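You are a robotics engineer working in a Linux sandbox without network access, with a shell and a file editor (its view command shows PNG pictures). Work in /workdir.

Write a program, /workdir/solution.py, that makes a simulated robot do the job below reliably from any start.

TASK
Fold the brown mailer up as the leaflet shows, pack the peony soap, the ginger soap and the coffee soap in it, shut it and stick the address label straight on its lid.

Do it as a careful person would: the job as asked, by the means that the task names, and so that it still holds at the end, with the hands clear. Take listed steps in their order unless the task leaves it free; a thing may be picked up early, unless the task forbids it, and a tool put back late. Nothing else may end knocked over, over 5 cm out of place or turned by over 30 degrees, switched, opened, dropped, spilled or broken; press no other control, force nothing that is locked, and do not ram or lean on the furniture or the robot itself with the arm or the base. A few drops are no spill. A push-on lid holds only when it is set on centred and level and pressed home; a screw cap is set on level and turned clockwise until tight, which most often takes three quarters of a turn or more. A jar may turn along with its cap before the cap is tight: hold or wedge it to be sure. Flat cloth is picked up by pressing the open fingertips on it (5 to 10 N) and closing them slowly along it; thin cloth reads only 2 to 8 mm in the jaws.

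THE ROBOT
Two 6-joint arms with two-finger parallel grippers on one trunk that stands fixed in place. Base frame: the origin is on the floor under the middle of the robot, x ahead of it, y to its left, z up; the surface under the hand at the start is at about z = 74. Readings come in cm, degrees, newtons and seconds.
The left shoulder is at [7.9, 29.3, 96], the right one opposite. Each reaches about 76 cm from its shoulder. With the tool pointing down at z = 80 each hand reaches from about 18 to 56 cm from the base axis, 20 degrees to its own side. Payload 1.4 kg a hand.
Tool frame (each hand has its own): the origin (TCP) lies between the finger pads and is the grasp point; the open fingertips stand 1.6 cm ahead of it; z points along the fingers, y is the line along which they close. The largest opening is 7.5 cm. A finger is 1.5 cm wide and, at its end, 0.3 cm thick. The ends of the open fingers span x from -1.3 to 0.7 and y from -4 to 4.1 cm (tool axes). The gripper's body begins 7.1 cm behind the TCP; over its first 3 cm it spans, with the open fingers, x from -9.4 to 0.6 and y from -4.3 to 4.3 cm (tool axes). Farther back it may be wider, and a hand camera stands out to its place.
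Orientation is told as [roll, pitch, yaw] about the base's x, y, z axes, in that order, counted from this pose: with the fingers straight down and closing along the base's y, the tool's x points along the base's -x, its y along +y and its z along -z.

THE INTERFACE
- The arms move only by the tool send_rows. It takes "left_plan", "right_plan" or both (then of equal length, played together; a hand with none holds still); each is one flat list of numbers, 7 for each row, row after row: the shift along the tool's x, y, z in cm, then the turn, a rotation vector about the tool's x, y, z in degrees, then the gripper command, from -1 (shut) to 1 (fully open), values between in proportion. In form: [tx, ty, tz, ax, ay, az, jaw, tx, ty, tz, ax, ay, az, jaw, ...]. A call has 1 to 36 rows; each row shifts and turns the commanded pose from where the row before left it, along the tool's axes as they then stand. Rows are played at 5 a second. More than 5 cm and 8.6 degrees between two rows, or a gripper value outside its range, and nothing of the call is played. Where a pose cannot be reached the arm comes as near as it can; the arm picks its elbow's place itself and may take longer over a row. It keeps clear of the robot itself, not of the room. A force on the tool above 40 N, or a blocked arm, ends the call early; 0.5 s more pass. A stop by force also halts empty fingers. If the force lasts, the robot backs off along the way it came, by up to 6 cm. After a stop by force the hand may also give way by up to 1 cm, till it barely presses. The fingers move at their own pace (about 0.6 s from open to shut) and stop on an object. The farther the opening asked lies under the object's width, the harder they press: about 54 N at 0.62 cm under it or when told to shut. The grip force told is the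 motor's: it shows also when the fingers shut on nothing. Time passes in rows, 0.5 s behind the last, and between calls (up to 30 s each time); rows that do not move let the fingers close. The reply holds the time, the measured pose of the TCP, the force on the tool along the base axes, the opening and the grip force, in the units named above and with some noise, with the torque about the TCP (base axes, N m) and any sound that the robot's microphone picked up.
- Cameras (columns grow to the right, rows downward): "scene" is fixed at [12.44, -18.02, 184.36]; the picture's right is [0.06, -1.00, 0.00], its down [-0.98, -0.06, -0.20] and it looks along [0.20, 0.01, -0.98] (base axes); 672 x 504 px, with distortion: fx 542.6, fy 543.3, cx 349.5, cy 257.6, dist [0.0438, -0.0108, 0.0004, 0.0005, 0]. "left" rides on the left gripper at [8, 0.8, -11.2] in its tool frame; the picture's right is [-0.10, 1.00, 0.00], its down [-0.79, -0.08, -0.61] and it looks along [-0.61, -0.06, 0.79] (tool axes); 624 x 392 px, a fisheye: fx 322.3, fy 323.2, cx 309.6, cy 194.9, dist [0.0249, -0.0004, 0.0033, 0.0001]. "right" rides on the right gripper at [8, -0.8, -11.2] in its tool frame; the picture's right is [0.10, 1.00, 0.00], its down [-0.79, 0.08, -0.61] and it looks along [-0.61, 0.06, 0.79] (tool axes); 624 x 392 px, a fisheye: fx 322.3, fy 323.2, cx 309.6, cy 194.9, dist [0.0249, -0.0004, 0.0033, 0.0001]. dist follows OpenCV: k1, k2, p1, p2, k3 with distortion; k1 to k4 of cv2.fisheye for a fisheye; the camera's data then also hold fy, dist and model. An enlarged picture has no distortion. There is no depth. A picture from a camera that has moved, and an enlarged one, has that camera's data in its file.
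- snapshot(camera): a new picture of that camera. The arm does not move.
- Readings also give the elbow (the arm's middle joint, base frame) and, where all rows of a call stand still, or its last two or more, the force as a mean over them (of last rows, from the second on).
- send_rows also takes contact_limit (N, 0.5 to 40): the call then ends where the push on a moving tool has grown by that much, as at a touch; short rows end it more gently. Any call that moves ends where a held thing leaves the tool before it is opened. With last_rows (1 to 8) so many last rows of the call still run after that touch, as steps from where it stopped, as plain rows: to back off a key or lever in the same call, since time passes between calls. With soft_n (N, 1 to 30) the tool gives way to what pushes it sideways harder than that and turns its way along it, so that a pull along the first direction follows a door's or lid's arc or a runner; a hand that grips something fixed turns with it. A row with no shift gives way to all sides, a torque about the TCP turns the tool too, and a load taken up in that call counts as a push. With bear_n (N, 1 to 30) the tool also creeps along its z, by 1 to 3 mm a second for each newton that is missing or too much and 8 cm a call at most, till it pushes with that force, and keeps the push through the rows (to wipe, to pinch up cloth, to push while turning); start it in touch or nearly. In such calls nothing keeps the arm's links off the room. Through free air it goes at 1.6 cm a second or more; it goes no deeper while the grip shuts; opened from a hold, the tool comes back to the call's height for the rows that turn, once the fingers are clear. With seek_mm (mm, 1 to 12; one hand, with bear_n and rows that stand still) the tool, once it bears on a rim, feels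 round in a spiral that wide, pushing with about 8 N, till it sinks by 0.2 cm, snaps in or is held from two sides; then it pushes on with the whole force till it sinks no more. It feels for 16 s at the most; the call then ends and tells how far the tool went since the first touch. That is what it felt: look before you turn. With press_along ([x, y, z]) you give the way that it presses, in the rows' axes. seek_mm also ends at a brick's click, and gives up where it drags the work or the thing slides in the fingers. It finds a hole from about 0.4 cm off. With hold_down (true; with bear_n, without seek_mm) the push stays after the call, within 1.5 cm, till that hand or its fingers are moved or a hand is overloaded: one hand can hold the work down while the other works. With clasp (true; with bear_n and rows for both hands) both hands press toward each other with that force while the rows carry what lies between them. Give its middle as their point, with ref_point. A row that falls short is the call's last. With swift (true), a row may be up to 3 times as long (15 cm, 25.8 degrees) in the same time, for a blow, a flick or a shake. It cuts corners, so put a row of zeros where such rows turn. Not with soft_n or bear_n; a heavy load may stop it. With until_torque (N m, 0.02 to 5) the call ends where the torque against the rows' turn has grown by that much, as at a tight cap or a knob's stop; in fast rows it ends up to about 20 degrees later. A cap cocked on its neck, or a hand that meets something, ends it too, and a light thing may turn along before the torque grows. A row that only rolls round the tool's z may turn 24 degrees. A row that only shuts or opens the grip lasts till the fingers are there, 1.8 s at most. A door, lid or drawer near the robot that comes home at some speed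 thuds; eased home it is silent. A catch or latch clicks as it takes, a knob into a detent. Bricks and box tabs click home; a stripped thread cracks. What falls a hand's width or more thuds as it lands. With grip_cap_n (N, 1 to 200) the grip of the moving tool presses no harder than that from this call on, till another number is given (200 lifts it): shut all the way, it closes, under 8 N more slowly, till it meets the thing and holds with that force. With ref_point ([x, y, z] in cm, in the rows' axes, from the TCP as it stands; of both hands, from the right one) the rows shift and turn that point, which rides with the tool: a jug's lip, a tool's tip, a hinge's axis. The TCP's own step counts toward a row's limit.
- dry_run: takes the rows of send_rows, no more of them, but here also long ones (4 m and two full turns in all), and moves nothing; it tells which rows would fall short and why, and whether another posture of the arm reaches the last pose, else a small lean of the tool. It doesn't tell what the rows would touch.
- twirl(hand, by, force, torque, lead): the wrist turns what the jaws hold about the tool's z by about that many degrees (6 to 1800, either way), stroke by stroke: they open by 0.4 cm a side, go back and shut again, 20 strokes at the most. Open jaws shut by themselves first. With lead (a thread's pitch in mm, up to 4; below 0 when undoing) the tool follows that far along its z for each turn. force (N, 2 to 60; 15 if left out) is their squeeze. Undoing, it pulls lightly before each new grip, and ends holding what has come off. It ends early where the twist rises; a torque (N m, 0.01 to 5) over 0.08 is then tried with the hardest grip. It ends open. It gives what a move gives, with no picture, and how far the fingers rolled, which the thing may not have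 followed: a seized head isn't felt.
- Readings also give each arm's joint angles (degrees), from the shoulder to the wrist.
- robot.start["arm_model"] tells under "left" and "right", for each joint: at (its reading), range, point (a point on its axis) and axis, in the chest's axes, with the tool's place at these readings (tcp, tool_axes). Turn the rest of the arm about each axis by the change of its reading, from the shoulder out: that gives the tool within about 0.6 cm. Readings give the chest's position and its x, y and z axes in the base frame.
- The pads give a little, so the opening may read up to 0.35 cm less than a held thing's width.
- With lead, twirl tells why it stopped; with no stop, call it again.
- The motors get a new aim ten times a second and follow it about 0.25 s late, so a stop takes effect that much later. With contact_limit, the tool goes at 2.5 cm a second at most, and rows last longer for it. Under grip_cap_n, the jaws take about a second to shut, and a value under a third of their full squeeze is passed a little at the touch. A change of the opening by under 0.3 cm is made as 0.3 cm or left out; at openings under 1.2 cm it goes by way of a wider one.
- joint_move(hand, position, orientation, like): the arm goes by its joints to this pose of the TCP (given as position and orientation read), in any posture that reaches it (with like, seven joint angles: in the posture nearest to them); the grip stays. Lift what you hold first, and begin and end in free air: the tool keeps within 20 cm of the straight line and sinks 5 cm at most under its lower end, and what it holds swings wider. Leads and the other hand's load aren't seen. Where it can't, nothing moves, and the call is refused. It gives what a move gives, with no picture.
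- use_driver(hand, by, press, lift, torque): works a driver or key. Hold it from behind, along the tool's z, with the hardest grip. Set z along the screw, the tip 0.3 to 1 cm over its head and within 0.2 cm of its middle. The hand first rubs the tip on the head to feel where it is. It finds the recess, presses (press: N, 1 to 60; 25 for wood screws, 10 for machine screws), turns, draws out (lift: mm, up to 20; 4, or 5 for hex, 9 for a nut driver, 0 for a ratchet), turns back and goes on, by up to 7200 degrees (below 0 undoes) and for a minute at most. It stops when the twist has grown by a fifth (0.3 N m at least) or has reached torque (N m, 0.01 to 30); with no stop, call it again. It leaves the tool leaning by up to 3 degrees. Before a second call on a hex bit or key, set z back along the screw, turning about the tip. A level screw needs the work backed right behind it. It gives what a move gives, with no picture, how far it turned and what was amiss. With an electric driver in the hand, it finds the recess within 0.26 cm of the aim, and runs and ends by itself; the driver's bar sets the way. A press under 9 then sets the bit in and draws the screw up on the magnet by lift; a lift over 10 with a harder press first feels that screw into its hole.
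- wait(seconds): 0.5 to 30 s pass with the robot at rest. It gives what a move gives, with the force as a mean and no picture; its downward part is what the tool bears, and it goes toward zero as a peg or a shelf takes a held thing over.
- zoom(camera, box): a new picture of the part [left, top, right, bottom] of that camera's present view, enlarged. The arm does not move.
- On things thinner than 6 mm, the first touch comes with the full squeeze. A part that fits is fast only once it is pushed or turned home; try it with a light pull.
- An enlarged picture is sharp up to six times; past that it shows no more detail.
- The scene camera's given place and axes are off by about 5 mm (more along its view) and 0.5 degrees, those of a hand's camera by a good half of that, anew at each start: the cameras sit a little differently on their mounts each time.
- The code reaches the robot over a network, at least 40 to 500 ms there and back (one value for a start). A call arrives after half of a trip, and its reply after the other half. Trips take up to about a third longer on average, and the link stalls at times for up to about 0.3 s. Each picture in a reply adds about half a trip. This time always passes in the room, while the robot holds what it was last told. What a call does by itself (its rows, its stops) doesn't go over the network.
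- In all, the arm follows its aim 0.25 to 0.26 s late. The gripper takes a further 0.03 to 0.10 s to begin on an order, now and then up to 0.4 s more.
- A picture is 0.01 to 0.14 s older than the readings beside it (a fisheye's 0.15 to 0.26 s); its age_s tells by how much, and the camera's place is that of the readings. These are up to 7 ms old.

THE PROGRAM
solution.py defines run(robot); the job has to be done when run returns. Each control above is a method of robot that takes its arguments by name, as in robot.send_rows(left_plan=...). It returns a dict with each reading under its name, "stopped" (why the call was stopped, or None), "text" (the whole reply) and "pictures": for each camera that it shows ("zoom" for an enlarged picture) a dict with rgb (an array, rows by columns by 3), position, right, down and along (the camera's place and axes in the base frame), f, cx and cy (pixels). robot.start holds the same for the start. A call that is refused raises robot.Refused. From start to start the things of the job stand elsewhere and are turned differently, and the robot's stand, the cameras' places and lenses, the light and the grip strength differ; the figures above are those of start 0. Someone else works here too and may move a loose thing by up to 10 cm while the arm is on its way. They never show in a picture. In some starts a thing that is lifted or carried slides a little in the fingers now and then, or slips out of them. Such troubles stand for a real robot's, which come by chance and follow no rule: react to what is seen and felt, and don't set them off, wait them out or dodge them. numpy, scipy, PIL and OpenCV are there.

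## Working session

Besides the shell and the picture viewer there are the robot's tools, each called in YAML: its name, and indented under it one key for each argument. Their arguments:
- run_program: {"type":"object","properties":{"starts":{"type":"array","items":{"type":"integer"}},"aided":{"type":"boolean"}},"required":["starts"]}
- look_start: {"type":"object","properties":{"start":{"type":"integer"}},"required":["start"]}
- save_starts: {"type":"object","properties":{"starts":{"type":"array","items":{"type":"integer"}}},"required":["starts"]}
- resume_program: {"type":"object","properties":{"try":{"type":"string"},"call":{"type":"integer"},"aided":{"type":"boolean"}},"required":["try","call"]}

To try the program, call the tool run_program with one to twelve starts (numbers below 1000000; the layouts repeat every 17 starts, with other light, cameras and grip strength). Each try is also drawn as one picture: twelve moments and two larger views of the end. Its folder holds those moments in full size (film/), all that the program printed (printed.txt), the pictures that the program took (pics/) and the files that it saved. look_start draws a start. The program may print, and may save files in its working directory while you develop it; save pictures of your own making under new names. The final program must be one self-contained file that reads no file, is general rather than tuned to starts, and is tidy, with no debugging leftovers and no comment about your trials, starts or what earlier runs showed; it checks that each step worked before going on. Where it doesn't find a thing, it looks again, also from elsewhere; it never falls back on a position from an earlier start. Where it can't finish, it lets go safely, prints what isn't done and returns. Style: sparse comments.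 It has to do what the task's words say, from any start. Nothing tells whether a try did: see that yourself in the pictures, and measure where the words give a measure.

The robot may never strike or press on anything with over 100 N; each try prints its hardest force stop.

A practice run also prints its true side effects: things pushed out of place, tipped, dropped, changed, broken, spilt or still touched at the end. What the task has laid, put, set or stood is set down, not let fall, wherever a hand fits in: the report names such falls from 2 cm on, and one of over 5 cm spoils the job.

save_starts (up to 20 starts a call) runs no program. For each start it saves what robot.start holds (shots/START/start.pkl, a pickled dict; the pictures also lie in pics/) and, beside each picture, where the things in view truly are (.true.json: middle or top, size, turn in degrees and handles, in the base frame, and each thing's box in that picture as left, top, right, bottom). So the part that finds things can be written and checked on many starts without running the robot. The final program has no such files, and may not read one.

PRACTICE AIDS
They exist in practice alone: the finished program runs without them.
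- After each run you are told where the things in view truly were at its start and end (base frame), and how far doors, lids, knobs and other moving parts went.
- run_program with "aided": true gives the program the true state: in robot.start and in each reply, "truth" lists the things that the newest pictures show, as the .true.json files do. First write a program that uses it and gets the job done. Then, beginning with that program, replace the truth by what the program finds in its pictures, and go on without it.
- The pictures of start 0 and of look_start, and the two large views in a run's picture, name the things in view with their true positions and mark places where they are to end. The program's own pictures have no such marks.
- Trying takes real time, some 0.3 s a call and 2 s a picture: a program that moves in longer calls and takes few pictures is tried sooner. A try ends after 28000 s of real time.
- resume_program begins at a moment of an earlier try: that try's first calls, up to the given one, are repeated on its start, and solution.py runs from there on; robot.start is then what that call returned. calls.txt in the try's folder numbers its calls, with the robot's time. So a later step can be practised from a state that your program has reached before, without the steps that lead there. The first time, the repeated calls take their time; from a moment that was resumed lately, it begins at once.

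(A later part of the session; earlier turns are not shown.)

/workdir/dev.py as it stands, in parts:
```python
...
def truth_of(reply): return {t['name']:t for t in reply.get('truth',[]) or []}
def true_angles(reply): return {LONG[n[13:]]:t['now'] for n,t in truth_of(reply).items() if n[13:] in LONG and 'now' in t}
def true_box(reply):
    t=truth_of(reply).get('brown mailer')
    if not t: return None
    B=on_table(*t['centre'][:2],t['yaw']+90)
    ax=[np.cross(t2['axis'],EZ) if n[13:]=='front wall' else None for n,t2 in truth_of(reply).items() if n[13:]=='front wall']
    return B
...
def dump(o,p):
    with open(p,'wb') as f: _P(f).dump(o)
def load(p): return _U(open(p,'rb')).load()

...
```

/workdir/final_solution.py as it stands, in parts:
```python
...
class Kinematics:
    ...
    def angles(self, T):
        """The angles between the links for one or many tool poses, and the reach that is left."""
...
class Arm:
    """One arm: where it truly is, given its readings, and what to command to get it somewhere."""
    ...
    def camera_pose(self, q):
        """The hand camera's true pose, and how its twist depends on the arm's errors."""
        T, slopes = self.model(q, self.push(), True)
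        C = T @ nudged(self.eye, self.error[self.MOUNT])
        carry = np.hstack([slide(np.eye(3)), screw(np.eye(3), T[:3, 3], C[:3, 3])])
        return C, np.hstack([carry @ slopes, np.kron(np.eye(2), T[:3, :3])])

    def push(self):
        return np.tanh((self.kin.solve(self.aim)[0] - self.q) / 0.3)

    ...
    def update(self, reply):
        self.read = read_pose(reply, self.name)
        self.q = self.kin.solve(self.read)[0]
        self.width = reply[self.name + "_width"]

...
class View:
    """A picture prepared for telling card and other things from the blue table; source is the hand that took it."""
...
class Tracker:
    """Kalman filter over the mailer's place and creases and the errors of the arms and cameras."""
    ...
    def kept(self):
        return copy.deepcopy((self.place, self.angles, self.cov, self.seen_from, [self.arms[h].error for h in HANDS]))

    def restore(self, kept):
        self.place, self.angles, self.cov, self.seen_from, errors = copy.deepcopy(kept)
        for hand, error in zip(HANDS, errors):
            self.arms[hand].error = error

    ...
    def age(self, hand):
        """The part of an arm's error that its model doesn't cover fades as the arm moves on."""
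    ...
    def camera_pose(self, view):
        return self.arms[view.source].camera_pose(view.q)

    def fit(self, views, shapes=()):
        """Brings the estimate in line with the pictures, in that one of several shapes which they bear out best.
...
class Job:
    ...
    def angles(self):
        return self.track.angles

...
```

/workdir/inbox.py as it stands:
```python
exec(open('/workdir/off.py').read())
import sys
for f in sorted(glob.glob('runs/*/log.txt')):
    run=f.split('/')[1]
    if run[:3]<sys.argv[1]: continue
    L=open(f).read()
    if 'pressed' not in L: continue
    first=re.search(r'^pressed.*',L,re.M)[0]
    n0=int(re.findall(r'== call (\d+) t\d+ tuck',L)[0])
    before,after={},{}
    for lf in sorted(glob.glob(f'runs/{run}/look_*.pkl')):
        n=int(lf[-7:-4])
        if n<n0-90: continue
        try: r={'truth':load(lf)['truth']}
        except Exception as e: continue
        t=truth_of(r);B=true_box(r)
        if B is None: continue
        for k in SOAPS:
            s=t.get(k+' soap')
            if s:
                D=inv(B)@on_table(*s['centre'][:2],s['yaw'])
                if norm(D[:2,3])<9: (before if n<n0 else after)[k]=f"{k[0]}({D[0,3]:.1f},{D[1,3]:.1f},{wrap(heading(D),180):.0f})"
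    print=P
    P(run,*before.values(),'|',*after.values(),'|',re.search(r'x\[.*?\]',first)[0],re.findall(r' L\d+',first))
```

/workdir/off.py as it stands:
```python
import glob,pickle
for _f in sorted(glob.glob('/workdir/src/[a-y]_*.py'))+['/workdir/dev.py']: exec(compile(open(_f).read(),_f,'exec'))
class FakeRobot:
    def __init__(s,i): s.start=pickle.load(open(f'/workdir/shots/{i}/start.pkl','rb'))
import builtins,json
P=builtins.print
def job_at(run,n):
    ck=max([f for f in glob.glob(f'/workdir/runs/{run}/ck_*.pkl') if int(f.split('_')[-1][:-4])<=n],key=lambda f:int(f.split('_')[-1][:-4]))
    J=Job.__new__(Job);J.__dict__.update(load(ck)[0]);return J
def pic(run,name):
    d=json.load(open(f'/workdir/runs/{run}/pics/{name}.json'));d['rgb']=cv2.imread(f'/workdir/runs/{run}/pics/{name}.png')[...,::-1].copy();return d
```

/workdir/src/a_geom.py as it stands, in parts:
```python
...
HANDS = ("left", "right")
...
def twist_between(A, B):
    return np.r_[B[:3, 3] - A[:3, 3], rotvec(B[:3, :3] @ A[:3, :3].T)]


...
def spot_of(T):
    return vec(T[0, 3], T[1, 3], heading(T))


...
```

```bash
cd /workdir && cat > /tmp/t1.py <<'E'
exec(open('/workdir/off.py').read())
import sys
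Tracker.fit=_fit
for n in (126,144,190,196,118):
    d=load(f'/workdir/runs/096_start19/look_{n:03d}.pkl')
    T=d['track'];B=true_box({'truth':d['truth']});ta=true_angles({'truth':d['truth']})
    P('look',n,'est',spot_of(T.place).round(1),'true',spot_of(B).round(1))
    h=list(d['raw'])[0];A=T.arms[h]
    P('  q',A.q.round(1),'push',A.push().round(1),'err',A.error[:6].round(2),A.error[6:18].round(2))
    T.place=B;T.angles.update(ta)
    T.cov[:22,:]=0;T.cov[:,:22]=0;T.cov[range(22),range(22)]=0.05**2
    V=[View(h,p,T.arms) for h,p in d['raw'].items()]
    before=T.kept()
    for name,k,s in (('joints',np.arange(6),[2]*6),('passing',np.arange(18,24),[.7]*3+[1.5]*3)):
        T.restore(before)
        T.age(h)
        kk=k+T.BLOCK[h].start
        T.cov[kk,kk]+=np.array(s)**2
        e0=A.error.copy();C0=T.camera_pose(V[0])[0]
        sh=T.fit(V)
        P('  ',name,'%.2f'%sh,(T.arms[h].error-e0)[k].round(2),'cam',twist_between(C0,T.camera_pose(V[0])[0]).round(2))
E
python3 /tmp/t1.py; grep -n "look0[0-9][0-9]" runs/096_start19/log.txt | head -30
```

```text
Traceback (most recent call last):
  File "/tmp/t1.py", line 3, in <module>
    Tracker.fit=_fit
                ^^^^
NameError: name '_fit' is not defined
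```

```bash
cd /workdir && sed -i '/Tracker.fit=_fit/d' /tmp/t1.py && python3 /tmp/t1.py; grep -n "look0\?[0-9][0-9] " runs/096_start19/log.txt | head -30
```

```text
look 126 est [45.7 16.8  3.6] true [41.8 16.8  6. ]
  q [ 32.4  61.5  60.1  46.2 104.6  35.7] push [-0.   1.   1.  -1.   1.   0.8] err [-0.02 -0.76  3.62 -3.58  0.2  -0.62] [-0.71 -1.42 -0.61 -0.08  0.23 -0.01 -0.54 -0.12  0.39 -0.11  0.01 -0.06]
   joints 0.90 [ 0.19  0.53  1.46 -1.36 -0.27  0.53] cam [-0.62  0.01 -0.92 -0.11  0.57  0.22]
   passing 0.91 [-0.63  0.04 -1.02 -0.18  0.46  0.15] cam [-0.66  0.05 -0.93 -0.19  0.47  0.19]
look 144 est [45.1 14.8  5.6] true [42.2 15.5  7. ]
  q [ 47.4  61.8  59.8  47.2 111.2  49.9] push [-0.8  1.   0.8 -1.   1.   0.7] err [-0.04 -0.84  3.73 -3.6   0.19 -0.68] [-0.66 -1.44 -0.69 -0.09  0.23  0.03 -0.53 -0.13  0.47 -0.11  0.01 -0.05]
   joints 0.80 [-0.17  0.86  0.53 -0.58 -0.37  1.1 ] cam [-0.15  0.01 -0.83 -0.11  0.71  1.08]
   passing 0.79 [-0.23  0.16 -0.97 -0.15  0.67  0.95] cam [-0.16  0.02 -0.83 -0.15  0.68  1.06]
look 190 est [43.9 14.2 11.5] true [41.1 15.1  7. ]
  q [ 46.1  68.   46.1  59.9 104.9  51. ] push [-0.7  1.  -0.9 -0.4  1.   0.7] err [ 0.13 -0.83  3.2  -3.49  0.21 -0.45] [-0.59 -1.12 -0.54 -0.04  0.23  0.1  -0.62 -0.02  0.33 -0.11  0.02 -0.09]
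   joints 0.75 [-0.11  0.67  1.21 -1.09 -0.36  0.48] cam [-0.3   0.25 -0.94  0.13  0.73  0.51]
   passing 0.78 [-0.39  0.31 -1.04 -0.07  0.49  0.42] cam [-0.36  0.3  -0.95 -0.07  0.49  0.49]
look 196 est [43.5 14.8 10.4] true [41.1 15.1  7. ]
  q [ 45.7  68.3  45.9  60.1 104.8  50.7] push [ 0.2  1.   0.9 -1.   1.   0.9] err [ 0.14 -0.81  3.2  -3.5   0.21 -0.45] [-0.6  -1.12 -0.56 -0.04  0.23  0.1  -0.62 -0.02  0.34 -0.11  0.02 -0.09]
   joints 0.73 [ 0.07  0.68  1.22 -0.97 -0.35  0.53] cam [-0.44  0.17 -0.95  0.23  0.82  0.39]
   passing 0.74 [-0.52  0.25 -1.06  0.    0.53  0.32] cam [-0.51  0.23 -0.97  0.01  0.53  0.35]
look 118 est [41.5 16.7  4.8] true [41.9 16.5  6. ]
  q [-15.7  33.5 108.6  31.6  85.8  -8.3] push [ 0.4  1.   0.9 -1.  -1.  -1. ] err [-0.01 -0.65  3.55 -3.54  0.24 -0.62] [-0.78 -1.43 -0.58 -0.08  0.22 -0.01 -0.55 -0.12  0.38 -0.11  0.01 -0.06]
   joints 0.85 [-0.25  0.99 -1.02 -0.08 -0.72 -0.03] cam [ 0.5   0.24 -0.28 -0.66 -0.3   0.11]
   passing 0.85 [ 0.42  0.15 -0.2  -0.7  -0.19  0.2 ] cam [ 0.51  0.24 -0.24 -0.7  -0.19  0.11]
1:  look10 0.90 [  51.    20.1 -112.6] [0.  0.2 1.6] 
17:  look41 0.88 [  50.8   20.4 -112.4] [ 0.2 -0.1  1.4] 
20:  look47 0.95 [ 48.6  24.  -83.6] [-0.4 -0.3  1.6] 
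23:  look50 0.66 [ 48.3  23.8 -83.5] [-0.1 -0.1  1.5] 
26:  look56 0.94 [ 44.8  20.9 -40.6] [ 0.4 -0.1  0.6] 
29:  look59 0.53 [ 44.8  21.  -40.5] [ 0.4 -0.2  0.5] 
32:  look65 0.95 [ 42.5  17.7 -10.3] [ 0.3 -0.1  0.3] 
35:  look68 0.83 [ 42.6  17.7 -10.3] [ 0.2 -0.1  0.3] 
38:  look74 0.94 [42.4 16.4  2.2] [ 0.4 -0.2  0.8] 
41:  look77 0.92 [42.4 16.4  2.3] [ 0.4 -0.2  0.7] 
44:  look83 0.95 [42.5 16.   6.1] [ 0.3 -0.1  0.9] 
47:  look86 0.94 [42.5 16.   6.1] [ 0.3 -0.1  0.9] 
49:  look89 0.97 [42.5 16.   6.1] [ 0.3 -0.1  0.9] 
51:  look92 0.95 [42.5 16.   6.2] [ 0.3 -0.1  0.8] 
53:  look95 0.97 [42.5 16.   6.2] [ 0.3 -0.1  0.8] 
57:  look98 0.98 [42.5 16.   6.2] [ 0.3 -0.1  0.8] 
```

```bash
cd /workdir && for d in runs/095_* runs/096_*; do echo $d $(grep -c "  look" $d/log.txt) $(grep "  look" $d/log.txt | awk '$2<0.6{printf "%s:%s ", $1,$2}'); done; cat src/f_find.py | sed -n 1,80p
```

```text
runs/095_start17 46 look389:0.53
runs/095_start21 48 look372:0.49 look404:0.54
runs/095_start23 42 look272:0.53 look341:0.46 look375:0.59
runs/095_start31 39
runs/096_start19 55 look59:0.53 look118:0.26 look126:0.02 look126:0.30 look128:0.24 look128:0.21 look136:0.34 look136:0.19 look138:0.10 look138:0.17 look141:0.04 look144:0.03 look144:0.22 look146:0.15 look146:0.07 look154:0.09 look154:0.14 look156:0.21 look156:0.24 look164:0.23 look164:0.30 look170:0.03 look170:0.13 look178:0.18 look178:0.31 look190:0.00 look190:0.15 look193:0.11 look196:0.03 look196:0.12
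runs/096_start20 46 look327:0.45
runs/096_start22 50 look275:0.59 look343:0.38 look376:0.52
runs/096_start24 51 look306:0.58 look326:0.58 look341:0.53 look383:0.35
runs/096_start27 54 look52:0.34 look346:0.57 look418:0.54
runs/096_start28 56 look116:0.48 look210:0.58 look245:0.28 look245:0.56 look346:0.58 look361:0.52 look396:0.35 look415:0.30 look415:0.27 look431:0.53
runs/096_start32 50 look339:0.58 look380:0.42 look413:0.57
runs/096_start48 60 look286:0.56 look398:0.53 look414:0.55 look440:0.53 look512:0.58 look536:0.31 look536:0.46


SOAP = vec(7.6, 4.6, 2.0)
LABEL, LABEL_Z = vec(6.0, 9.0), 7.6


def shares(view, image, where, *groups):
    """For each spot and each group of a thing's points, the sum of an image's values there over the group's size."""
    cuts = np.cumsum([len(group) for group in groups])[:-1]
    out = []
    for part in np.array_split(where, len(where) // 2000 + 1):
        values = np.nan_to_num(view.values(image, laid_at(part, np.vstack(groups))))
        out.append([v.mean(axis=1) for v in np.split(values, cuts, axis=1)])
    return np.hstack(out)


def border(size, offset, z, count=5):
    """Points along the four sides of a rectangle, offset outward."""
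    a, b, n = sides_of(box_corners((-1, 1), (-1, 1), (0,))[[0, 1, 3, 2], :2] * size[:2] / 2)
    points = a[:, None] + (b - a)[:, None] * (np.arange(count)[:, None] + 0.5) / count + offset * n[:, None]
    return np.dstack([points, np.full((4, count), z)])


def mailer_scores(views, place, angles, where):
    """How well the pictures show card inside the mailer's outline and none outside, for each spot."""
    frames = np.array(list(fold(angles).values()))
    inner, outer = edge_points(angles, -1.3), edge_points(angles, 1.5)
    score = 0
    for view in views:
        eye = apply(inv(place), view.camera.T[:3, 3])
        rim = np.flatnonzero(np.isinf(hits(frames, eye, outer).min(axis=1)))[::3]
        if len(rim):
            card = signed(np.minimum(view.warm - 0.09, 0.45 - view.warm) / 0.08)
            inside, outside = shares(view, card, where, inner[rim], outer[rim])
            score = score + (inside - outside) / 2
    return score


def find_mailer(views, angles):
    """Where the mailer lies, and how well the pictures bear that out."""
    where = spots((24, 62, 2.5), (-20, 32, 2.5), (-180, 174, 6))
    for far, step, turn in ((2, 1, 6), (1, 0.5, 2), (0, 1, 0)):
        scores = mailer_scores(views, on_table(40, 0, 0), angles, where)
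        where = spots_round(where[np.argmax(scores)], far, step, turn, 2 * step)
    return where[0], scores.max()


def fit_soap(view, image, spot):
    """Refines a soap's spot by its silhouette, whose size tells how far off it is. Returns the spot, its height and the fit."""
    corners, height = box_corners(*[(-x / 2, x / 2) for x in SOAP[:2]], (0, SOAP[2])), 0.0
    for far, turn in ((1.5, 15), (1.0, 8), (0.6, 6), (0.24, 2.4)):
        eye = apply(inv(on_table(*spot)), view.camera.T[:3, 3]) - height * EZ
        shadow = eye + (corners - eye) * eye[2] / (eye[2] - corners[:, 2:])
        a, b, n = sides_of(cv2.convexHull(np.float32(shadow[:, :2]))[:, 0])
        rim = [(p + s * unit(q - p), m) for p, q, m in zip(a, b, n) for s in np.arange(0.3, norm(q - p), 0.6)]
        points, normals = np.pad(np.swapaxes(rim, 0, 1), ((0, 0), (0, 0), (0, 1)))
        groups = [np.vstack([points + s * x * normals for x in (0.15, 0.3, 0.3 + far / 2)]) for s in (-1, 1)]
        options = []
        for rise in (-far / 2, 0, far / 2):
            where = spots_round(spot + rot(EZ, spot[2]) @ eye * (1, 1, 0) * rise / eye[2], far, far / 3, turn, turn / 3)
            inside, outside = shares(view, image, where, *[group + (height + rise) * EZ for group in groups])
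            fits = (inside - outside) / 2 - 0.02 * (height + rise) ** 2
            options.append((where[np.argmax(fits)], height + rise, fits.max()))
        spot, height, fit = max(options, key=lambda option: option[2])
    return spot, height, fit


def soap_kind(view, spot, height):
    """Tells the soaps apart by the colour of their ends against that of the paper band."""
    ends, band = (laid_at(spot, box_corners(x, (-1.6, -0.8, 0, 0.8, 1.6), (SOAP[2] + height,)))
                  for x in ((-3.3, -2.8, 2.8, 3.3), (-1.4, -0.7, 0, 0.7, 1.4)))
    ends, band = (np.array([view.values(c + 10.0, points) for c in np.moveaxis(view.camera.rgb, -1, 0)]) for points in (ends, band))
    if min(np.isfinite(ends[0]).sum(), np.isfinite(band[0]).sum()) < 8:
        return None
    red, green, blue = np.log(np.nanmedian(ends, axis=1) / np.nanpercentile(band, 70, axis=1))
    if red < -0.42:
        return "coffee" if blue < red - 0.15 else None
    if blue < green - 0.18:
        return "ginger"
    return "peony" if green < min(red, blue) - 0.03 and green < -0.08 else None
```

```bash
cd /workdir && cat src/j_soap.py src/l_shut.py
```

```text
SLOTS = {"peony": 5.0, "ginger": 0.0, "coffee": -5.0}
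PACKING = [(0, 30), (0.8, 36), (-1.2, 22), (-1.8, 17), (1.5, 42)]
MOVING = [(0, 15), (0, 28), (0, 4), (0, 41), (0, -8), (-2.4, 48)]
SKEWS = [(0, 0)] + [(a * roll, b * yaw) for roll, yaw in ((10, 14), (13, 22)) for a in (1, -1) for b in (1, -1)]
GATE = vec(-1, 28, 9)
TUCKED = 60


def on_soap(grasp, opening=6.8, up=0.0, back=0.0):
    """The step that has a soap's width between the fingers, in the soap's own frame."""
    offset, lean, turn, roll, yaw = grasp
    R = rot(EZ, turn + yaw) @ rot(EX, roll) @ tilted(0, lean, 0)
    return backed(touch((offset * cos(turn), 0, max(0.75, 0.4 + 3.4 * sin(abs(roll))) + up), R, opening), back)


def soap_keys(grasp):
    return [("left", step) for step in (on_soap(grasp), on_soap(grasp, 6.8, 2.5, 4), on_soap(grasp, 5, 8))]


def off_box(job, grasp, where, boxes):
    """How far hand and forearm stay from the open box in a grasp, for many spots of the soap or for many of the box."""
    back, least = np.linalg.inv(on_table(*boxes.T)), 9
    for hand, step in soap_keys(grasp):
        limb = job.arms[hand].kin.limb(on_table(*where.T) @ step.T)
        for points, radius in ((laid_at(where, apply(step.T, hand_points(hand, step.opening))), 0), (limb, 5)):
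            local = points @ np.swapaxes(back[:, :3, :3], 1, 2) + back[:, None, :3, 3]
            least = np.minimum(least, np.min([block.distance(local).min(axis=1) for block in (WALLS, LID)], axis=0) - radius)
    return least


def soap_ease(job, kind, grasp, where, box):
    """How much there is to spare in taking or leaving a soap at each of some spots, with the open box at a place or None."""
    ease = job.ease(soap_keys(grasp), where, [soap_block(spot) for other, spot in job.soaps.items() if other != kind])
    if box is not None:
        live = ease > -15
        ease[live] = np.minimum(ease[live], 5 * off_box(job, grasp, where[live], spot_of(box)[None]))
    return ease


def soap_access(job, kind, boxes):
    """How much there is to spare in taking a soap where it lies, for each of many spots of the open box."""
    spot = job.soaps[kind][None]
    free = {grasp: soap_ease(job, kind, grasp, spot, None)[0] for grasp in packing_grasps()}
    if max(free.values()) < 4:
        free.update(best_grasp(job, kind, moving_grasps(hold), None) for hold in MOVING)
    return np.max([np.minimum(free[grasp], 5 * off_box(job, grasp, spot, boxes)) for grasp in sorted(free, key=free.get)[-4:]], axis=0)


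def standing_box(job):
    return job.place if job.locked else None


def best_grasp(job, kind, grasps, box):
    """The plainest of some grasps that goes well for a soap where it lies, and how well. Those that missed count less."""
    eases = [soap_ease(job, kind, grasp, job.soaps[kind][None], box)[0] - 0.3 * abs(grasp[3]) - 3 * job.misses.count((kind, grasp))
             for grasp in grasps]
    return grasps[np.argmax(eases)], max(eases)


def packing_grasps():
    return [(offset, lean, turn, 0, 0) for offset, lean in PACKING for turn in (0, 180)]


def moving_grasps(hold):
    return [(*hold, turn, *skew) for skew in SKEWS for turn in (0, 180)]


def round_the_lid(step):
    """The way between the gate beside the box and a step over the table, for a hand that must pass the upright lid."""
    high = lifted(step, EZ * max(0, 10.5 - step.T[2, 3]))
    return [lifted(high, EY * max(0, GATE[1] - high.T[1, 3])), high]


def go_left(job, step):
    """Takes the left hand to a step given in the base frame."""
    goal = job.local("left", step)
    if job.locked:
        here = Step(job.at("left"), OPEN)
        near = norm(here.T[:2, 3] - goal.T[:2, 3]) < 6 and gap(here.T, goal.T)[1] < 30
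        job.move({"left": ([] if near else round_the_lid(here)[::-1] + round_the_lid(goal)) + [goal]}, rest=3)
    else:
        job.travel({"left": goal}, 7.5)


def search_soap(job, kind):
    """Looks for a soap all over the table. Returns whether it was found."""
    job.soaps.pop(kind, None)
    job.rest("right")
    for step in SURVEY[1:] + SURVEY[:1]:
        go_left(job, lifted(step, EY * max(0, 28 - job.local("left", step).T[1, 3]) * bool(job.locked)))
        sight_soaps(job, [job.picture("left")], [other for other in SOAPS if other not in job.packed])
        if kind in job.soaps:
            return True
    return False


def watch_box(job, moved=(0.3, 1)):
    """Looks at the box with the right hand. Returns False where it lay somewhere else than expected."""
    job.travel({"right": lifted(OVERSEE, 5 * EY)})
    job.track.may_have_moved(*moved)
    return job.look("right")


def take_soap(job, kind, grasp):
    """Picks a soap up. Returns False if it is to be tried anew."""
    spot = job.soaps[kind]
    go_left(job, on_soap(grasp, OPEN, 2.5, 5).placed(on_table(*spot)))
    view = job.picture("left")
    found = find_soaps(view, view.without(job.place, job.angles), spots_round(spot, 13.2, 1.2, 90, 15))
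    if kind not in found:
        job.misses.append((kind, grasp))
        if not search_soap(job, kind):
            raise Failed(f"the {kind} soap was not found")
        return False
    change = found[kind][1] - spot
    change[2] = wrap(change[2], 180)
    job.soaps[kind] = spot = spot + change
    S(job, f'{kind} {grasp} {change} {found[kind][0]:.2f}', [])
    if norm(change[:2]) > 2.5 or abs(change[2]) > 15:
        return False
    frame = on_table(*spot)
    job.arms.move({"left": on_soap(grasp, up=2.2)}, frame, speed=10, rest=1)
    job.arms.settle("left")
    job.arms.move({"left": [on_soap(grasp, up=z) for z in (1.4, 0.8, 0.4, 0.15, 0)]}, frame, rest=1)
    job.arms.grip({"left": 0}, grip_cap_n=30)
    S(job, 'soap', ['left'])
    if holds_soap(job):
        return True
    job.misses.append((kind, grasp))
    job.arms.move({"left": [on_soap(grasp, OPEN)] * 3 + [on_soap(grasp, OPEN, 6)]}, frame, speed=10, grip_cap_n=200)
    if job.locked:
        watch_box(job, (1, 4))
    return False


def holds_soap(job):
    return 3.9 < job.arms["left"].width < 5.9


def footprint(shape):
    return np.vstack([edge_points(shape), edge_points(shape, -3)[::2]])


def storage(job, kind, grasp, busy, interim):
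    """The best spot to lay a soap at, away from busy points and, unless it is an interim one, easy to pack from; and how good it is."""
    room = job.room
    where = spots((room.front + 4, 75 if interim else 66, 2), (14, room.left - 3, 2), (-60, 60, 15)) + (0, 0, grasp[2])
    rim = laid_at(where, np.vstack([*border(SOAP, 0, 1), EZ]))
    taken = np.vstack([busy, apply(job.place, footprint(job.angles))])
    spare = np.min([spatial.KDTree(taken[:, :2]).query(rim[..., :2])[0].min(axis=1) - 1, room.inset(rim).min(axis=1) + 0.5,
                    room.clearance(rim, [soap_block(spot) for other, spot in job.soaps.items() if other != kind])], axis=0)
    where, spare = where[spare >= min(0.3, spare.max())], spare[spare >= min(0.3, spare.max())]
    score = np.minimum(5 * spare, soap_ease(job, kind, grasp, where, standing_box(job)))
    if not interim:
        score = np.minimum(score, np.max([soap_ease(job, kind, g, where, job.packing) for g in packing_grasps()], axis=0))
    best = np.argmax(score - 0.06 * norm(where[:, :2] - job.soaps[kind][:2]) - 0.02 * np.abs(wrap(where[:, 2], 180)))
    return where[best], score[best]


def aside(job, kind, choices, enough=2.5):
    """A grasp and a spot for laying a soap aside, by the first choice of storage that is good enough, or None."""
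    options = [best_grasp(job, kind, moving_grasps(hold), standing_box(job)) for hold in MOVING]
    options.sort(key=lambda option: -option[1])
    least = np.clip(options[0][1], 1 if job.locked else -8, 6)
    for choice, grasp in itertools.product(choices, [grasp for grasp, ease in options if ease >= least]):
        spot, score = storage(job, kind, grasp, *choice)
        if score > enough:
            return grasp, spot


def move_soap(job, kind, choices, enough=2.5):
    """Lays a soap aside. Returns whether there is a place for it."""
    found = aside(job, kind, choices, enough)
    if not found:
        return False
    grasp, spot = found
    job.rest("right")
    if not take_soap(job, kind, grasp):
        return True
    up = 8.5 if max(job.angles.values()) > 8 else 3
    job.arms.move({"left": [on_soap(grasp, 0, up).placed(on_table(*s)) for s in (job.soaps[kind], spot)]}, speed=14, rest=1)
    job.arms.move({"left": [on_soap(grasp, 0, z) for z in (1.2, 0.6, 0.2, -0.1, -0.3)]}, on_table(*spot), speed=9, rest=1)
    kept = holds_soap(job)
    S(job, f'laid {spot}', ['left'])
    job.arms.move({"left": [on_soap(grasp)] * 3 + [on_soap(grasp, up=6)]}, on_table(*spot), speed=12, grip_cap_n=200)
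    job.soaps[kind] = spot
    job.shifts.append(kind)
    if not kept and not search_soap(job, kind):
        raise Failed(f"the {kind} soap slipped and was not found")
    return True


def give_way(job, kind, busy):
    """Moves another soap off a place where this one can be laid. Returns whether that helps."""
    for other in [other for other in job.soaps if other != kind and job.shifts.count(other) < 3]:
        lying = job.soaps.pop(other)
        found = aside(job, kind, [(busy, True)])
        job.soaps[other] = lying
        if found:
            needed = laid_at(found[1], np.vstack([*border(SOAP, 0, 1), apply(on_soap(found[0]).T, hand_points("left", 6.8))]))
            if move_soap(job, other, [(np.vstack([busy, needed[needed[:, 2] < TABLE + SOAP[2] + 1]]), True)]):
                return True
    return False


def busy_points(job, tasks, places, route):
    """Low points of the mailer and the hands in the work to come."""
    points = [laid_at(route, edge_points(job.angles)[::2]).reshape(-1, 3)]
    if job.locked:
        points.append(laid_at(route, apply(astride_side(2, 3).T, hand_points("left", 3))).reshape(-1, 3))
    for task, spot in zip(tasks, places):
        points.append(laid_at(spot, footprint(task.shape)))
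        for hand, step in task.keys(task.way(job, spot)):
            points.append(laid_at(spot, apply(step.mirrored(SIDE[hand]).T, hand_points(hand, step.opening))))
    points = np.vstack(points)
    return points[points[:, 2] < TABLE + SOAP[2] + 1]


def make_room(job, tasks):
    """Moves soaps and the mailer till the first of the tasks can be done."""
    stuck = set()
    for _ in range(20):
        places, moving = plan(job, tasks, stuck)
        route = route_to(job, places[0]) if moving else places[:1]
        now, ahead = (busy_points(job, tasks[:n], places, route) for n in (1, len(tasks)))
        flat = max(job.angles.values()) < 8
        job.packing = on_table(*next((spot for spot, task in zip(places, tasks) if task.soap), places[0]))
        S(job, f'plan {np.unique(places, axis=0).round(1).tolist() if moving else ""} {stuck or ""}', [])
        for kind in sorted(job.soaps.keys() - stuck, key=lambda kind: -job.soaps[kind][0]):
            near, later = (soap_block(job.soaps[kind]).distance(busy).min(initial=9) for busy in (now, ahead))
            due = flat or tasks[0].soap == kind and not moving
            awkward = due and best_grasp(job, kind, packing_grasps(), job.packing)[1] < (2 if kind in job.shifts else 4)
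            if near < 1.0:
                choices = [(ahead, False), (now, False), (now, True)]
                if job.shifts.count(kind) >= 5 or not (move_soap(job, kind, choices) or give_way(job, kind, now)):
                    stuck.add(kind)
                break
            if job.shifts.count(kind) < (2 if flat else 5) and (awkward or flat and later < 0.5):
                if move_soap(job, kind, [(ahead, False)], 6 if flat and later >= 0.5 else 2.5):
                    break
        else:
            if not moving:
                return
            (clasp_box if job.angles["lid"] > TUCKED else carry_box if job.locked else slide_blank)(job, route)
    raise Failed("no room could be made for the work")


def slot_filled(job, view, kind):
    """Whether a picture shows a soap's paper band, paler than the card, at its place in the box."""
    rgb = cv2.GaussianBlur(view.camera.rgb.astype(np.float32), (0, 0), 1.5) + 15
    band = spots((-0.7, 2.3, 0.3), (-1.8, 1.8, 0.3), (2.3, 2.3, 1)) + SLOTS[kind] * EY
    wall = spots((HALF_X, HALF_X, 1), (-8, 8, 1), (3, 6, 1))
    band, wall = (view.values(np.log(rgb[..., 0] / rgb[..., 2]), apply(job.place, points)) for points in (band, wall))
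    return np.mean(band < np.nanmedian(wall) - 0.25) > 0.3


def in_slot(kind, grasp, opening=0.0, up=0.0, aside=0.0):
    """The step that has a soap at its place in the box; the outer ones go in tilted, to keep the finger off the wall."""
    y = SLOTS[kind]
    tilt = 10 * np.sign(y)
    frame = pose((0.8, y - aside * (y <= 0), CARD + SOAP[1] / 2 * sin(abs(tilt)) + up), rot(EX, tilt))
    return on_soap((*grasp[:2], 0, 0, 0), opening).placed(frame)


def set_in(job, kind, grasp):
    """Lowers the held soap beside its neighbour and closes the gap, so that the wings will pass the row."""
    for aside in (0.8, 1.5):
        job.move({"left": [in_slot(kind, grasp, 0, up, aside) for up in (5, 2.6)]}, speed=8, rest=1)
        job.arms.settle("left")
        way = ((1.6, aside), (0.9, aside), (0.5, aside), (0.3, 0.3), (0, 0), (-0.3, 0))
        job.move({"left": [in_slot(kind, grasp, 0, *point) for point in way]}, speed=5, rest=1)
        S(job, 'slot', ['left'])
        if job.at("left")[2, 3] < in_slot(kind, grasp, up=0.6).T[2, 3] or not holds_soap(job):
            break


BOX = {"front": 90, "back": 90, **{h + part: 90 for h in HANDS for part in (" outer", " top", " inner", " front ear", " back ear")}}


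class Pack(Task):
    shape, tries = BOX, 7

    def __init__(self, kind):
        self.soap, self.trouble = kind, f"the {kind} soap is not packed"

    def keys(self, way):
        return [("left", in_slot(self.soap, grasp, 5.3, up)) for grasp in PACKING[:3] for up in (0, 8)]

    def done(self, job):
        return self.soap in job.packed

    def attempt(self, job, way):
        kind = self.soap
        if not watch_box(job):
            return
        grasps = [g for g in packing_grasps() if job.margin("left", [in_slot(kind, g, 0, up) for up in (0, 8)]) > 3]
        grasp = best_grasp(job, kind, grasps or packing_grasps(), job.place)[0]
        if not take_soap(job, kind, grasp):
            return
        over = in_slot(kind, grasp, 0, 8.1, 0.8)
        gate = lifted(in_slot("ginger", grasp), GATE - EZ)
        job.move({"left": round_the_lid(Step(job.at("left"), 0))[::-1] + [gate, over]}, speed=16, rest=2)
        watch_box(job)
        if holds_soap(job):
            set_in(job, kind, grasp)
        kept = holds_soap(job)
        free = lifted(job.step("left"), -0.25 * (SLOTS[kind] <= 0) * EY, 5.3)
        job.move({"left": [free] * 3 + [lifted(free, 2.2 * EZ), lifted(over, EZ, 5.3)]}, speed=10, grip_cap_n=200)
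        job.travel({"left": touch((-2, 2, 11), tilted(0, 26, 0), OPEN)})
        job.look("left")
        S(job, f'filled {slot_filled(job, job.views[0], kind)}', [])
        if slot_filled(job, job.views[0], kind) or not search_soap(job, kind) and kept:
            job.packed.append(kind)
            job.soaps.pop(kind, None)
        elif kind not in job.soaps:
            raise Failed(f"the {kind} soap slipped and was not found")


UPRIGHT = {"back": 90}
SHUT = {**BOX, "lid": 90, "tuck": 90, "left wing": 90, "right wing": 90}
LID_VIEW = touch((1, 15, 18), tilted(-85, 31, -88), OPEN)


def on_wing(angle, opening, torque=0.0, force=0.0):
    """The step that has a wing of the upright lid between the fingers."""
    crease = apply(fold(UPRIGHT)["lid"], (18.4, WING_Y, CARD / 2))
    T = turn_about(crease, EZ, angle) @ touch(crease + 2.2 * EY + 0.5 * EZ, tilted(-90, 55, -90)).T
    return Step(T, opening, force * EX, apply(inv(T), crease), torque * EZ)


def astride_wing(angle, rest, away=0.0, camera_up=False):
    """The step with one finger behind the lid and the tip of the other on a wing's outer face."""
    wing = fold({**UPRIGHT, "left wing": angle})["left wing"]
    tip = apply(wing, (19.8 - 0.8 * camera_up, WING_Y + 3.4, -0.1 - away))
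    opening = HALF_X + CARD / 2 + np.interp(angle, (118, 150), (1.4, -0.1)) - tip[0] - 0.12
    push = wing[:3, 2] * (0, 1, 0) * resistance("wing", angle, rest) / 3.6
    return touch(tip, tilted(90, 54, -90) if camera_up else tilted(-90, 62, -90), max(0.0, opening), 1 if camera_up else -1, push)


TURNING = touch((1, 19, 16), tilted(0, 52, -90), 4)


def holding(job, hand, force=(0, 0, 0)):
    """The step in which a hand stays shut where it is and exerts a force."""
    return Step(job.step(hand).T, 0, force)


def fold_wing(job, hand, camera_up):
    """Turns a wing in by a pinch, then squeezes it flat on the lid, which the other hand holds."""
    job.move({hand: [backed(on_wing(0, 3.5), 5), on_wing(0, 3.5)]}, speed=10, rest=1)
    job.arms.settle(hand)
    job.arms.grip({hand: 0})
    rest = set_by(122)
    turn = [(a, resistance("wing", a, 0)) for a in sweep(0, 132, 7)]
    turn += [(a, resistance("wing", a, rest)) for a in sweep(122, rest, 8)]
    job.move({hand: [on_wing(a, 0, torque, torque / 19.5) for a, torque in turn],
              OTHER[hand]: [holding(job, OTHER[hand], (-torque / 19.5, 0, -8)) for _, torque in turn]})
    S(job, 'turned')
    free, start = on_wing(rest, 3.0), astride_wing(rest, rest, 0.8, camera_up)
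    job.move({hand: [free, free, backed(free, 6)]}, speed=12)
    job.move({hand: [TURNING] * camera_up + [lifted(start, 3 * EY + 3 * EZ)]}, rest=1)
    job.move({hand: start}, speed=10, rest=1)
    job.arms.settle(hand)
    S(job, 'start', HANDS, -1)
    arc = [astride_wing(a, rest, 0, camera_up) for a in sweep(rest, 178, 7)]
    job.move({hand: arc, OTHER[hand]: [holding(job, OTHER[hand], step.load[:3] - 8 * EZ) for step in arc]}, rest=2)
    S(job, 'swept', HANDS, -1)


def fold_wings(job):
    """Bends both wings right over, so that they stay square to the lid. The right hand goes on holding the lid, clear of the tuck flap."""
    job.travel(both(backed(on_wing(0, 3.5), 6)), height=15)
    across = lifted(astride_wing(178, 178), 1.8 * EY, 3.5)
    job.move({"right": across}, speed=10, rest=1)
    job.arms.settle("right")
    job.arms.grip({"right": 0})
    fold_wing(job, "left", False)
    job.move({"left": holding(job, "left"), "right": [holding(job, "right"), across]})
    fold_wing(job, "right", True)
    job.move({"right": holding(job, "right", -8 * EZ), "left": off_wing(False)}, speed=12)
    job.track.expect({"left wing": 102, "right wing": 172}, 2)


def off_wing(camera_up):
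    clear = astride_wing(88, 92, 1.0, camera_up)
    path = [astride_wing(a, 92, 0, camera_up) for a in sweep(170, 90, 10)] + [clear, lifted(clear, 3 * EY + 2 * EZ)]
    return path + [TURNING] * camera_up + [touch((3, 14, 19), tilted(-90, 48, -90), 5)]


def on_tuck(angle, opening, rest=None):
    """The step that has the tuck flap of the upright lid between the fingers."""
    crease = apply(fold(UPRIGHT)["lid"], (TUCK_X, 0.5, CARD / 2))
    T = turn_about(crease, -EY, angle) @ touch(crease + 1.8 * EZ, tilted(-90, 42, -90)).T
    if rest is None:
        return Step(T, opening)
    torque = resistance("tuck", angle, rest)
    return Step(T, opening, (0, 0, -4), apply(inv(T), crease), -torque * EY)


def start_tuck(job, hand):
    """Bends the tuck flap forward by a pinch, as far as the wrist goes."""
    turns = [a for a in sweep(0, 80, 2) if job.margin(hand, on_tuck(a, 0)) > 15]
    start = on_tuck(0, 5)
    job.travel({hand: lifted(start, 12 * EY + EZ)}, height=18)
    job.move({hand: start}, speed=12, rest=1)
    job.arms.settle(hand)
    job.arms.grip({hand: 0})
    job.move({hand: [on_tuck(a, 0, 0) for a in (0, *sweep(0, turns[-1], 6))]}, rest=1)
    S(job, 'turned', [hand])
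    rest = set_by(turns[-1] - 4)
    free = on_tuck(rest, 3.5)
    job.move({hand: [on_tuck(a, 0, rest) for a in sweep(turns[-1], rest, 8)] + [free, free, backed(free, 7.5)]}, speed=12)
    job.track.expect({"tuck": rest, "lid": 0}, 5)


def astride_corner(lid, tuck, lean, slack=0.0, away=0.0, force=(0, 0, 0)):
    """The step with one fingertip on the tuck flap and the other behind the lid, either side of their crease."""
    frames = fold({**UPRIGHT, "lid": lid, "tuck": tuck})
    tip = apply(frames["tuck"], (TUCK_X + 3.6, 1, -0.1 - away))
    opening = apply(inv(frames["lid"]), tip)[2] / cos(lid - lean) - 0.12 + slack
    return touch(tip, rot(EY, -lean) @ tilted(-90, 40, -90), opening, -1, force)


def on_lid(lid, lean, opening, press):
    tip = apply(fold({**UPRIGHT, "lid": lid})["lid"], (TUCK_X - 3.3, 1, 0))
    return touch(tip, rot(EY, -lean) @ tilted(-90, 40, -90), opening, 1, -press * EZ)


def behind_box(push=0.0):
    return touch((HALF_X + 0.5, 1.5, 4.5), rot(EZ, -10) @ rot(EY, 14) @ tilted(-90, 50, -90), 5, -1, -push * EX)


def take_corner(job, hand):
    """Squeezes the tuck flap in, with the other finger behind the lid. Returns whether it is bent far enough."""
    job.move({hand: lifted(astride_corner(0, 40, 5, 2.5, 1.4), 3 * EZ + 6 * EY, OPEN)}, speed=12, rest=2)
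    job.glance(hand, moved=(0.8, 2.5), shapes=[{"tuck": a} for a in np.arange(10, 80, 3)])
    rest, lid, bent = job.angles["tuck"], job.angles["lid"], 116
    start = astride_corner(lid, rest, 5, 2.5, 1.4)
    job.move({hand: [lifted(start, 2 * EZ + 2 * EY), start]}, speed=10, rest=1)
    job.arms.settle(hand)
    S(job, 'start', [hand], -1)
    for part in np.array_split(sweep(rest, bent, 5), 3):
        arc = [astride_corner(lid + t / 30, t, np.interp(t, (rest, 100), (5, -12)), np.interp(t, (95, bent), (2, 0)),
                              force=vec(-cos(min(t, 90)), 0, -sin(t)) * resistance("tuck", t, rest) / 4.2) for t in part]
        job.move({hand: arc, OTHER[hand]: [holding(job, OTHER[hand], (-step.load[0], 0, -4)) for step in arc]}, rest=1)
        S(job, f't{part[-1]:.0f}', HANDS, -1)
    job.glance(hand, shapes=[{"tuck": a} for a in np.arange(40, 135, 3)])
    return job.angles["tuck"] > 100


def lower_lid(job, hand):
    """Brings the tuck flap down inside the front wall, with the other hand behind the box, and presses the lid home."""
    def lowered(a):
        radial, ahead = vec(-sin(a + 18), 0, cos(a + 18)), vec(-cos(a + 18), 0, -sin(a + 18))
        force = np.interp(a, (4, 15), (1, 2.3)) * ahead - np.interp(a, (22, 50), (7, 6)) * radial
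        return astride_corner(a, 116, max(-12, a - 34), np.interp(a, (15, 30), (0, -0.3)), force=force)

    other = OTHER[hand]
    job.move({other: off_wing(True)}, speed=14)
    S(job, 'corner', [hand], -1)
    job.move({hand: [lowered(a) for a in sweep(6, 28, 4)]})
    job.move({other: [touch((8.5, 15, 14), tilted(-90, 50, -90), 5, -1), lifted(behind_box(), vec(2, 6, 2)), lifted(behind_box(), EX), behind_box()]}, speed=15, rest=1)
    S(job, 'stop', [other])
    for part in (sweep(28, 44, 4), sweep(48, 56, 4), sweep(60, 66, 4)):
        arc = [lowered(a) for a in part]
        job.move({hand: arc, other: [behind_box(max(0, step.load[0] - 1)) for step in arc]})
        S(job, f'low{part[-1]:.0f}', HANDS, -1)
    job.move({hand: [on_lid(70, 25, 5.4, 4), on_lid(72, 15, 6.8, 5)], other: [behind_box(), lifted(behind_box(), 1.5 * EX)]}, rest=1)
    S(job, 'opened', [hand], 1)
    job.move({other: lifted(behind_box(), vec(1, 10, 10))}, speed=15)
    press_home(job, hand, 76)


def press_home(job, hand, start, press=20):
    job.move({hand: [on_lid(a, 12, 7.2, 7) for a in sweep(start, 90, 4)] + [on_lid(92, 12, 7.2, press)]}, speed=8, rest=2)
    S(job, 'pressed', [hand], 1)
    job.move({hand: [on_lid(90, 12, 7.2, 3), lifted(on_lid(90, 12, 7.2, 0), 7 * EZ)]}, speed=10)


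def sight_lid(job):
    """Measures how far down the lid is."""
    job.travel(both(LID_VIEW), height=13)
    job.track.expect({"lid": 91, "tuck": 88, "left wing": 102, "right wing": 102}, 1)
    job.track.may_have_moved(1.5, 4)
    tucked = [{"lid": a, "tuck": np.interp(a, (TUCKED, 91), (106, 88))} for a in np.arange(91, TUCKED, -3)]
    job.look(*HANDS, shapes=tucked + [{"lid": a, "tuck": tuck} for a in np.arange(0, TUCKED, 4) for tuck in (30, 45, 60)])


class TuckIn(Task):
    """Folds the wings and the tuck flap and brings the lid down."""

    shape, trouble, tries, apart = BOX, "the lid is not tucked in", 3, 0

    def keys(self, way):
        wings = [backed(on_wing(0, 3.5), 6), on_wing(0, 0), on_wing(125, 0), astride_wing(178, 60)]
        right = [behind_box(), astride_wing(60, 60, 0.8, True), astride_wing(178, 60, 0, True)]
        tuck = [on_tuck(0, 0), on_tuck(80, 0), astride_corner(0, 39, 5), astride_corner(4, 116, -12), astride_corner(66, 116, 32)]
        return [(h, step) for h in HANDS for step in wings] + [("left", step) for step in tuck] + [("right", step) for step in right]

    def done(self, job):
        return job.angles["lid"] > TUCKED

    def attempt(self, job, way):
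        if not oversee(job):
            return
        self.tries = 0
        fold_wings(job)
        start_tuck(job, "left")
        ckpt(job, [], 'tuck')
        if not any(take_corner(job, "left") for _ in range(3)):
            raise Failed("the tuck flap would not bend")
        ckpt(job, [], 'corner')
        lower_lid(job, "left")
        sight_lid(job)


class PressLid(Task):
    """Presses home a lid that has stuck on its way down."""

    shape, trouble, ways = SHUT, "the lid is not shut", HANDS

    def keys(self, hand):
        return [(hand, step) for step in (lifted(on_lid(70, 12, 7.2, 0), 2 * EZ), lifted(on_lid(92, 12, 7.2, 0), -2 * EX))]

    def done(self, job):
        return bool(job.angles["lid"] > 86)

    def attempt(self, job, hand):
        job.travel({hand: lifted(on_lid(job.angles["lid"], 12, 7.2, 0), 2 * EZ), OTHER[hand]: LID_VIEW})
        press_home(job, hand, job.angles["lid"], 26 - 2 * self.tries)
        sight_lid(job)
```

```bash
cd /workdir && cat > /tmp/meas.py <<'E'
exec(open('/workdir/off.py').read())
import sys,os
for run in sys.argv[1:]:
    out=[]
    for f in sorted(glob.glob(f'/workdir/runs/{run}/look_*.pkl')):
        try:
            d=load(f);T=d['track'];B=true_box({'truth':d['truth']});ta=true_angles({'truth':d['truth']})
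        except Exception as e:
            continue
        tb=truth_of({'truth':d['truth']}).get('brown mailer')
        if B is None or tb['tilt'] or tb['centre'][2]>74.6 and ta.get('front',0)<20: continue
        if max(abs(ta.get(k,0)-T.angles[k]) for k in ta)>100: continue
        T.place=B;T.angles.update(ta)
        T.cov[:22,:]=0;T.cov[:,:22]=0;T.cov[range(22),range(22)]=np.r_[.03,.03,.01,.01,.01,.3,[.7]*16]**2
        V=[View(h,p,T.arms) for h,p in d['raw'].items()]
        for v in V:
            kk=np.arange(18,24)+T.BLOCK[v.source].start
            T.cov[kk,kk]+=np.array([.6]*3+[1.2]*3)**2
        sh=T.fit(V)
        for v in V:
            C,sl=T.camera_pose(v);b=T.BLOCK[v.source]
            A=T.arms[v.source]
            out.append(dict(n=int(f[-7:-4]),hand=v.source,q=v.q,push=A.push(),C=C,cov=sl@T.cov[b,b]@sl.T,share=sh,w=A.width,mount=A.error[Arm.MOUNT].copy(),lid=ta.get('lid',0),front=ta.get('front',0)))
    dump(dict(m=out,arms={h:T.arms[h] for h in HANDS}),f'/tmp/meas_{run}.pkl');P(run,len(out),flush=True)
E
(nohup python3 /tmp/meas.py 096_start19 096_start20 096_start22 096_start24 096_start27 096_start28 096_start32 096_start48 > /tmp/meas.log 2>&1 &) ; python3 inbox.py 096; tail -50 runs/096_start24/log.txt | cut -c1-200
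```

```text
096_start20 p(0.7,5.4,-3) g(1.3,0.3,-2) c(0.6,-5.6,-1) | p(1.0,5.4,-3) g(1.5,0.3,-2) c(0.8,-5.7,0) | x[ 1. -3. -24.] [' L92']
096_start22 p(1.1,5.3,1) g(1.2,0.3,-3) c(0.5,-5.7,-1) | p(1.2,5.3,0) g(1.3,0.2,-4) c(0.5,-5.9,-1) | x[ 0. -1. -2.] [' L92']
096_start24 p(0.9,4.9,-1) g(1.5,-0.0,-3) c(0.4,-6.1,-2) | p(1.1,4.9,-2) g(1.7,0.0,-3) c(0.7,-5.5,-2) | x[ 0. -0. -1.] [' L78']
096_start27 p(0.4,5.2,-1) g(1.7,0.3,-5) c(0.3,-5.6,-1) | p(0.5,5.3,-1) g(1.6,0.3,-5) c(0.3,-5.6,0) | x[ 1. -3. -24.] [' L92']
096_start28 p(0.7,5.4,-1) g(1.0,0.6,-4) c(0.4,-5.2,0) | p(0.4,5.6,0) g(0.9,0.6,-3) c(0.5,-5.4,2) | x[ 2. -2. -5.] [' L92']
096_start32 p(0.6,5.1,-1) g(0.8,0.3,-4) c(0.4,-5.6,-1) | p(0.8,5.1,-1) g(0.9,0.3,-3) c(0.6,-5.6,0) | x[ 2. -3. -6.] [' L92']
096_start48 p(1.1,5.4,0) g(1.4,0.2,-2) c(1.0,-5.7,0) | p(1.3,5.6,-1) g(1.5,0.2,-2) c(1.2,-5.8,0) | x[ 2. -3. -24.] [' L92']
  look383 0.35 [39.  -1.4 -2.1] [ 0.6  0.1 -1.9] L-2/4
== call 383 t873 corner
corner l[ 2.1 1. 16.7] e[-0.1 0.5 -0.2][1. 0. 0.] x[-0. -1. -7.] w3.3 g6 M[0.6 0.1] -2 L6 rw105 
stop r[9.1 1.3 3.7] e[ 0.2 0.2 -0.2][ 1. -0. 0.] x[-0. -1. 0.] w5.0 M[0.6 0. ] -2 B91 L23 
low44 l[-2.9 1.4 12.7] e[0.7 0.4 0.8][ 1. -2. 1.] x[ 5. -3. -8.] w4.0 g13 r[6.3 1.7 4.3] e[-0.2 0.2 -0.2][1. 1. 0.] x[-4. -1. -0.] w4.9 M[0.6 0. ] -2 F90 L38 
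low56 l[-4. 1.5 10.5] e[0.4 0.5 0.7][ 1. -1. 1.] x[ 7. -5. -9.] w3.8 g7 r[6.2 1.7 4.3] e[-0.2 0.2 -0.2][1. 1. 0.] x[-4. -1. -0.] w4.9 M[0.6 0. ] -2 L53 
low66 l[-4.6 1.5 8. ] e[0.1 0.5 0. ][ 2. -1. 1.] x[ 8. -4. -7.] w3.8 g5 r[6.3 1.7 4.3] e[-0.2 0.2 -0.2][1. 1. 0.] x[-5. -1. -0.] w4.9 M[0.6 0. ] -2 L69 
opened l[-0.6 1.5 9.8] e[1.3 0.5 0.2][ 1. -2. 2.] x[-3. 0. -3.] w6.8 M[-0.6 0.2] 0 F88 L64 T104 
  !! 393 |stopped in row 10 (left hand): the arm was blocked (hand on something outside); the commanded pose is now the measured one
pressed l[-0.6 1. 8.4] e[ 0.2 -0.1 0.2][-0. -0. 0.] x[ 0. -0. -1.] w7.2 M[-0.9 0.3] 0 L78 rw103 T99 
  look400 0.69 [37.5 -1.1 -1.2] [0.5 0.  0.2] 
seek 1.42 1.42 M[0.5 0. ] 0  
== call 400 t907 ok
plan M[0.5 0. ] 0  
* the lid is not shut way 0 ease 14 at [37.48 -1.12 -1.2 ] M[0.5 0. ] 0  
  !! 402 |stopped in row 10 (left hand): the arm was blocked (hand on something outside); the commanded pose is now the measured one
pressed l[-0.9 0.1 8.8] e[ 0.3 -0.2 0.3][-1. -1. -0.] x[ 0. -0. -1.] w7.2 M[ 1.2 -0.8] -1 rw105 
  look408 0.67 [38.2 -1.9 -1.5] [ 0.5 -0.  -0.5] rw102/105 li90/92
seek 1.17 1.17 M[ 0.5 -0. ] -1  
== call 408 t922 NOT DONE
plan M[ 0.5 -0. ] -1  
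* the lid is not shut way 1 ease 14 at [38.2 -1.85 -1.5 ] M[ 0.5 -0. ] -1  
  !! 410 |right hand out of reach, approached as far as the arm can: row 8 (row 8: the arm would meet the robot's body; short by 0.8 cm and 2.0 degrees) |stopped in row 9 (right hand): the arm was blo
pressed r[-0.9 -0.3 8.7] e[0.1 0. 0. ][-0. 0. 0.] x[ 0. -0. -1.] w7.2 M[1.7 1. ] -1  
  look417 0.69 [39.3 -0.9 -1.7] [ 0.6  0.  -0.3] rw102/106 li90/92
seek 1.34 1.34 M[0.6 0.1] -0  
== call 417 t936 NOT DONE
plan M[0.6 0.1] -0  
* the lid is not shut way 0 ease 14 at [39.3 -0.93 -1.73] M[0.6 0.1] -0  
  !! 419 |stopped in row 11 (left hand): the arm was blocked (hand on something outside); the commanded pose is now the measured one
pressed l[-0.9 0.1 8.6] e[ 0.4 -0.1 0.3][-1. -1. 0.] x[ 0. -0. -1.] w7.2 M[ 1.3 -0.6] 1 rw108 
  look425 0.70 [40.1 -1.6 -1.2] [ 0.5 -0.   0.2] lt90/87 rw102/107 li90/92
seek 1.17 1.17 M[ 0.5 -0. ] 0 ri91 
== call 425 t951 NOT DONE
plan M[ 0.5 -0. ] 0  
* the lid is not shut way 1 ease 14 at [40.09 -1.58 -1.19] M[ 0.5 -0. ] 0  
  !! 427 |right hand out of reach, approached as far as the arm can: row 9 (row 9: the arm would meet the robot's body; short by 0.9 cm and 2.0 degrees) |stopped in row 10 (right hand): the arm was bl
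pressed r[-1. 0.2 8.5] e[0.1 0.1 0. ][-0. 0. 0.] x[ 0. -0. -1.] w7.2 M[1.4 0.8] 0 L80 
  look434 0.69 [41.  -0.8 -1.3] [0.5 0.  0.3] lt90/87 rw102/109 li90/92
seek 1.33 1.33 M[0.5 0.1] 0 li92 
== call 434 t966 NOT DONE
Traceback (most recent call last):
  File "solution.py", line 2871, in run
    work(job,tasks)
    ~~~~^^^^^^^^^^^
  File "solution.py", line 2693, in work
    raise Failed(task.trouble)
<run_path>.Failed: the lid is not shut

<run_path>.Failed: the lid is not shut
```

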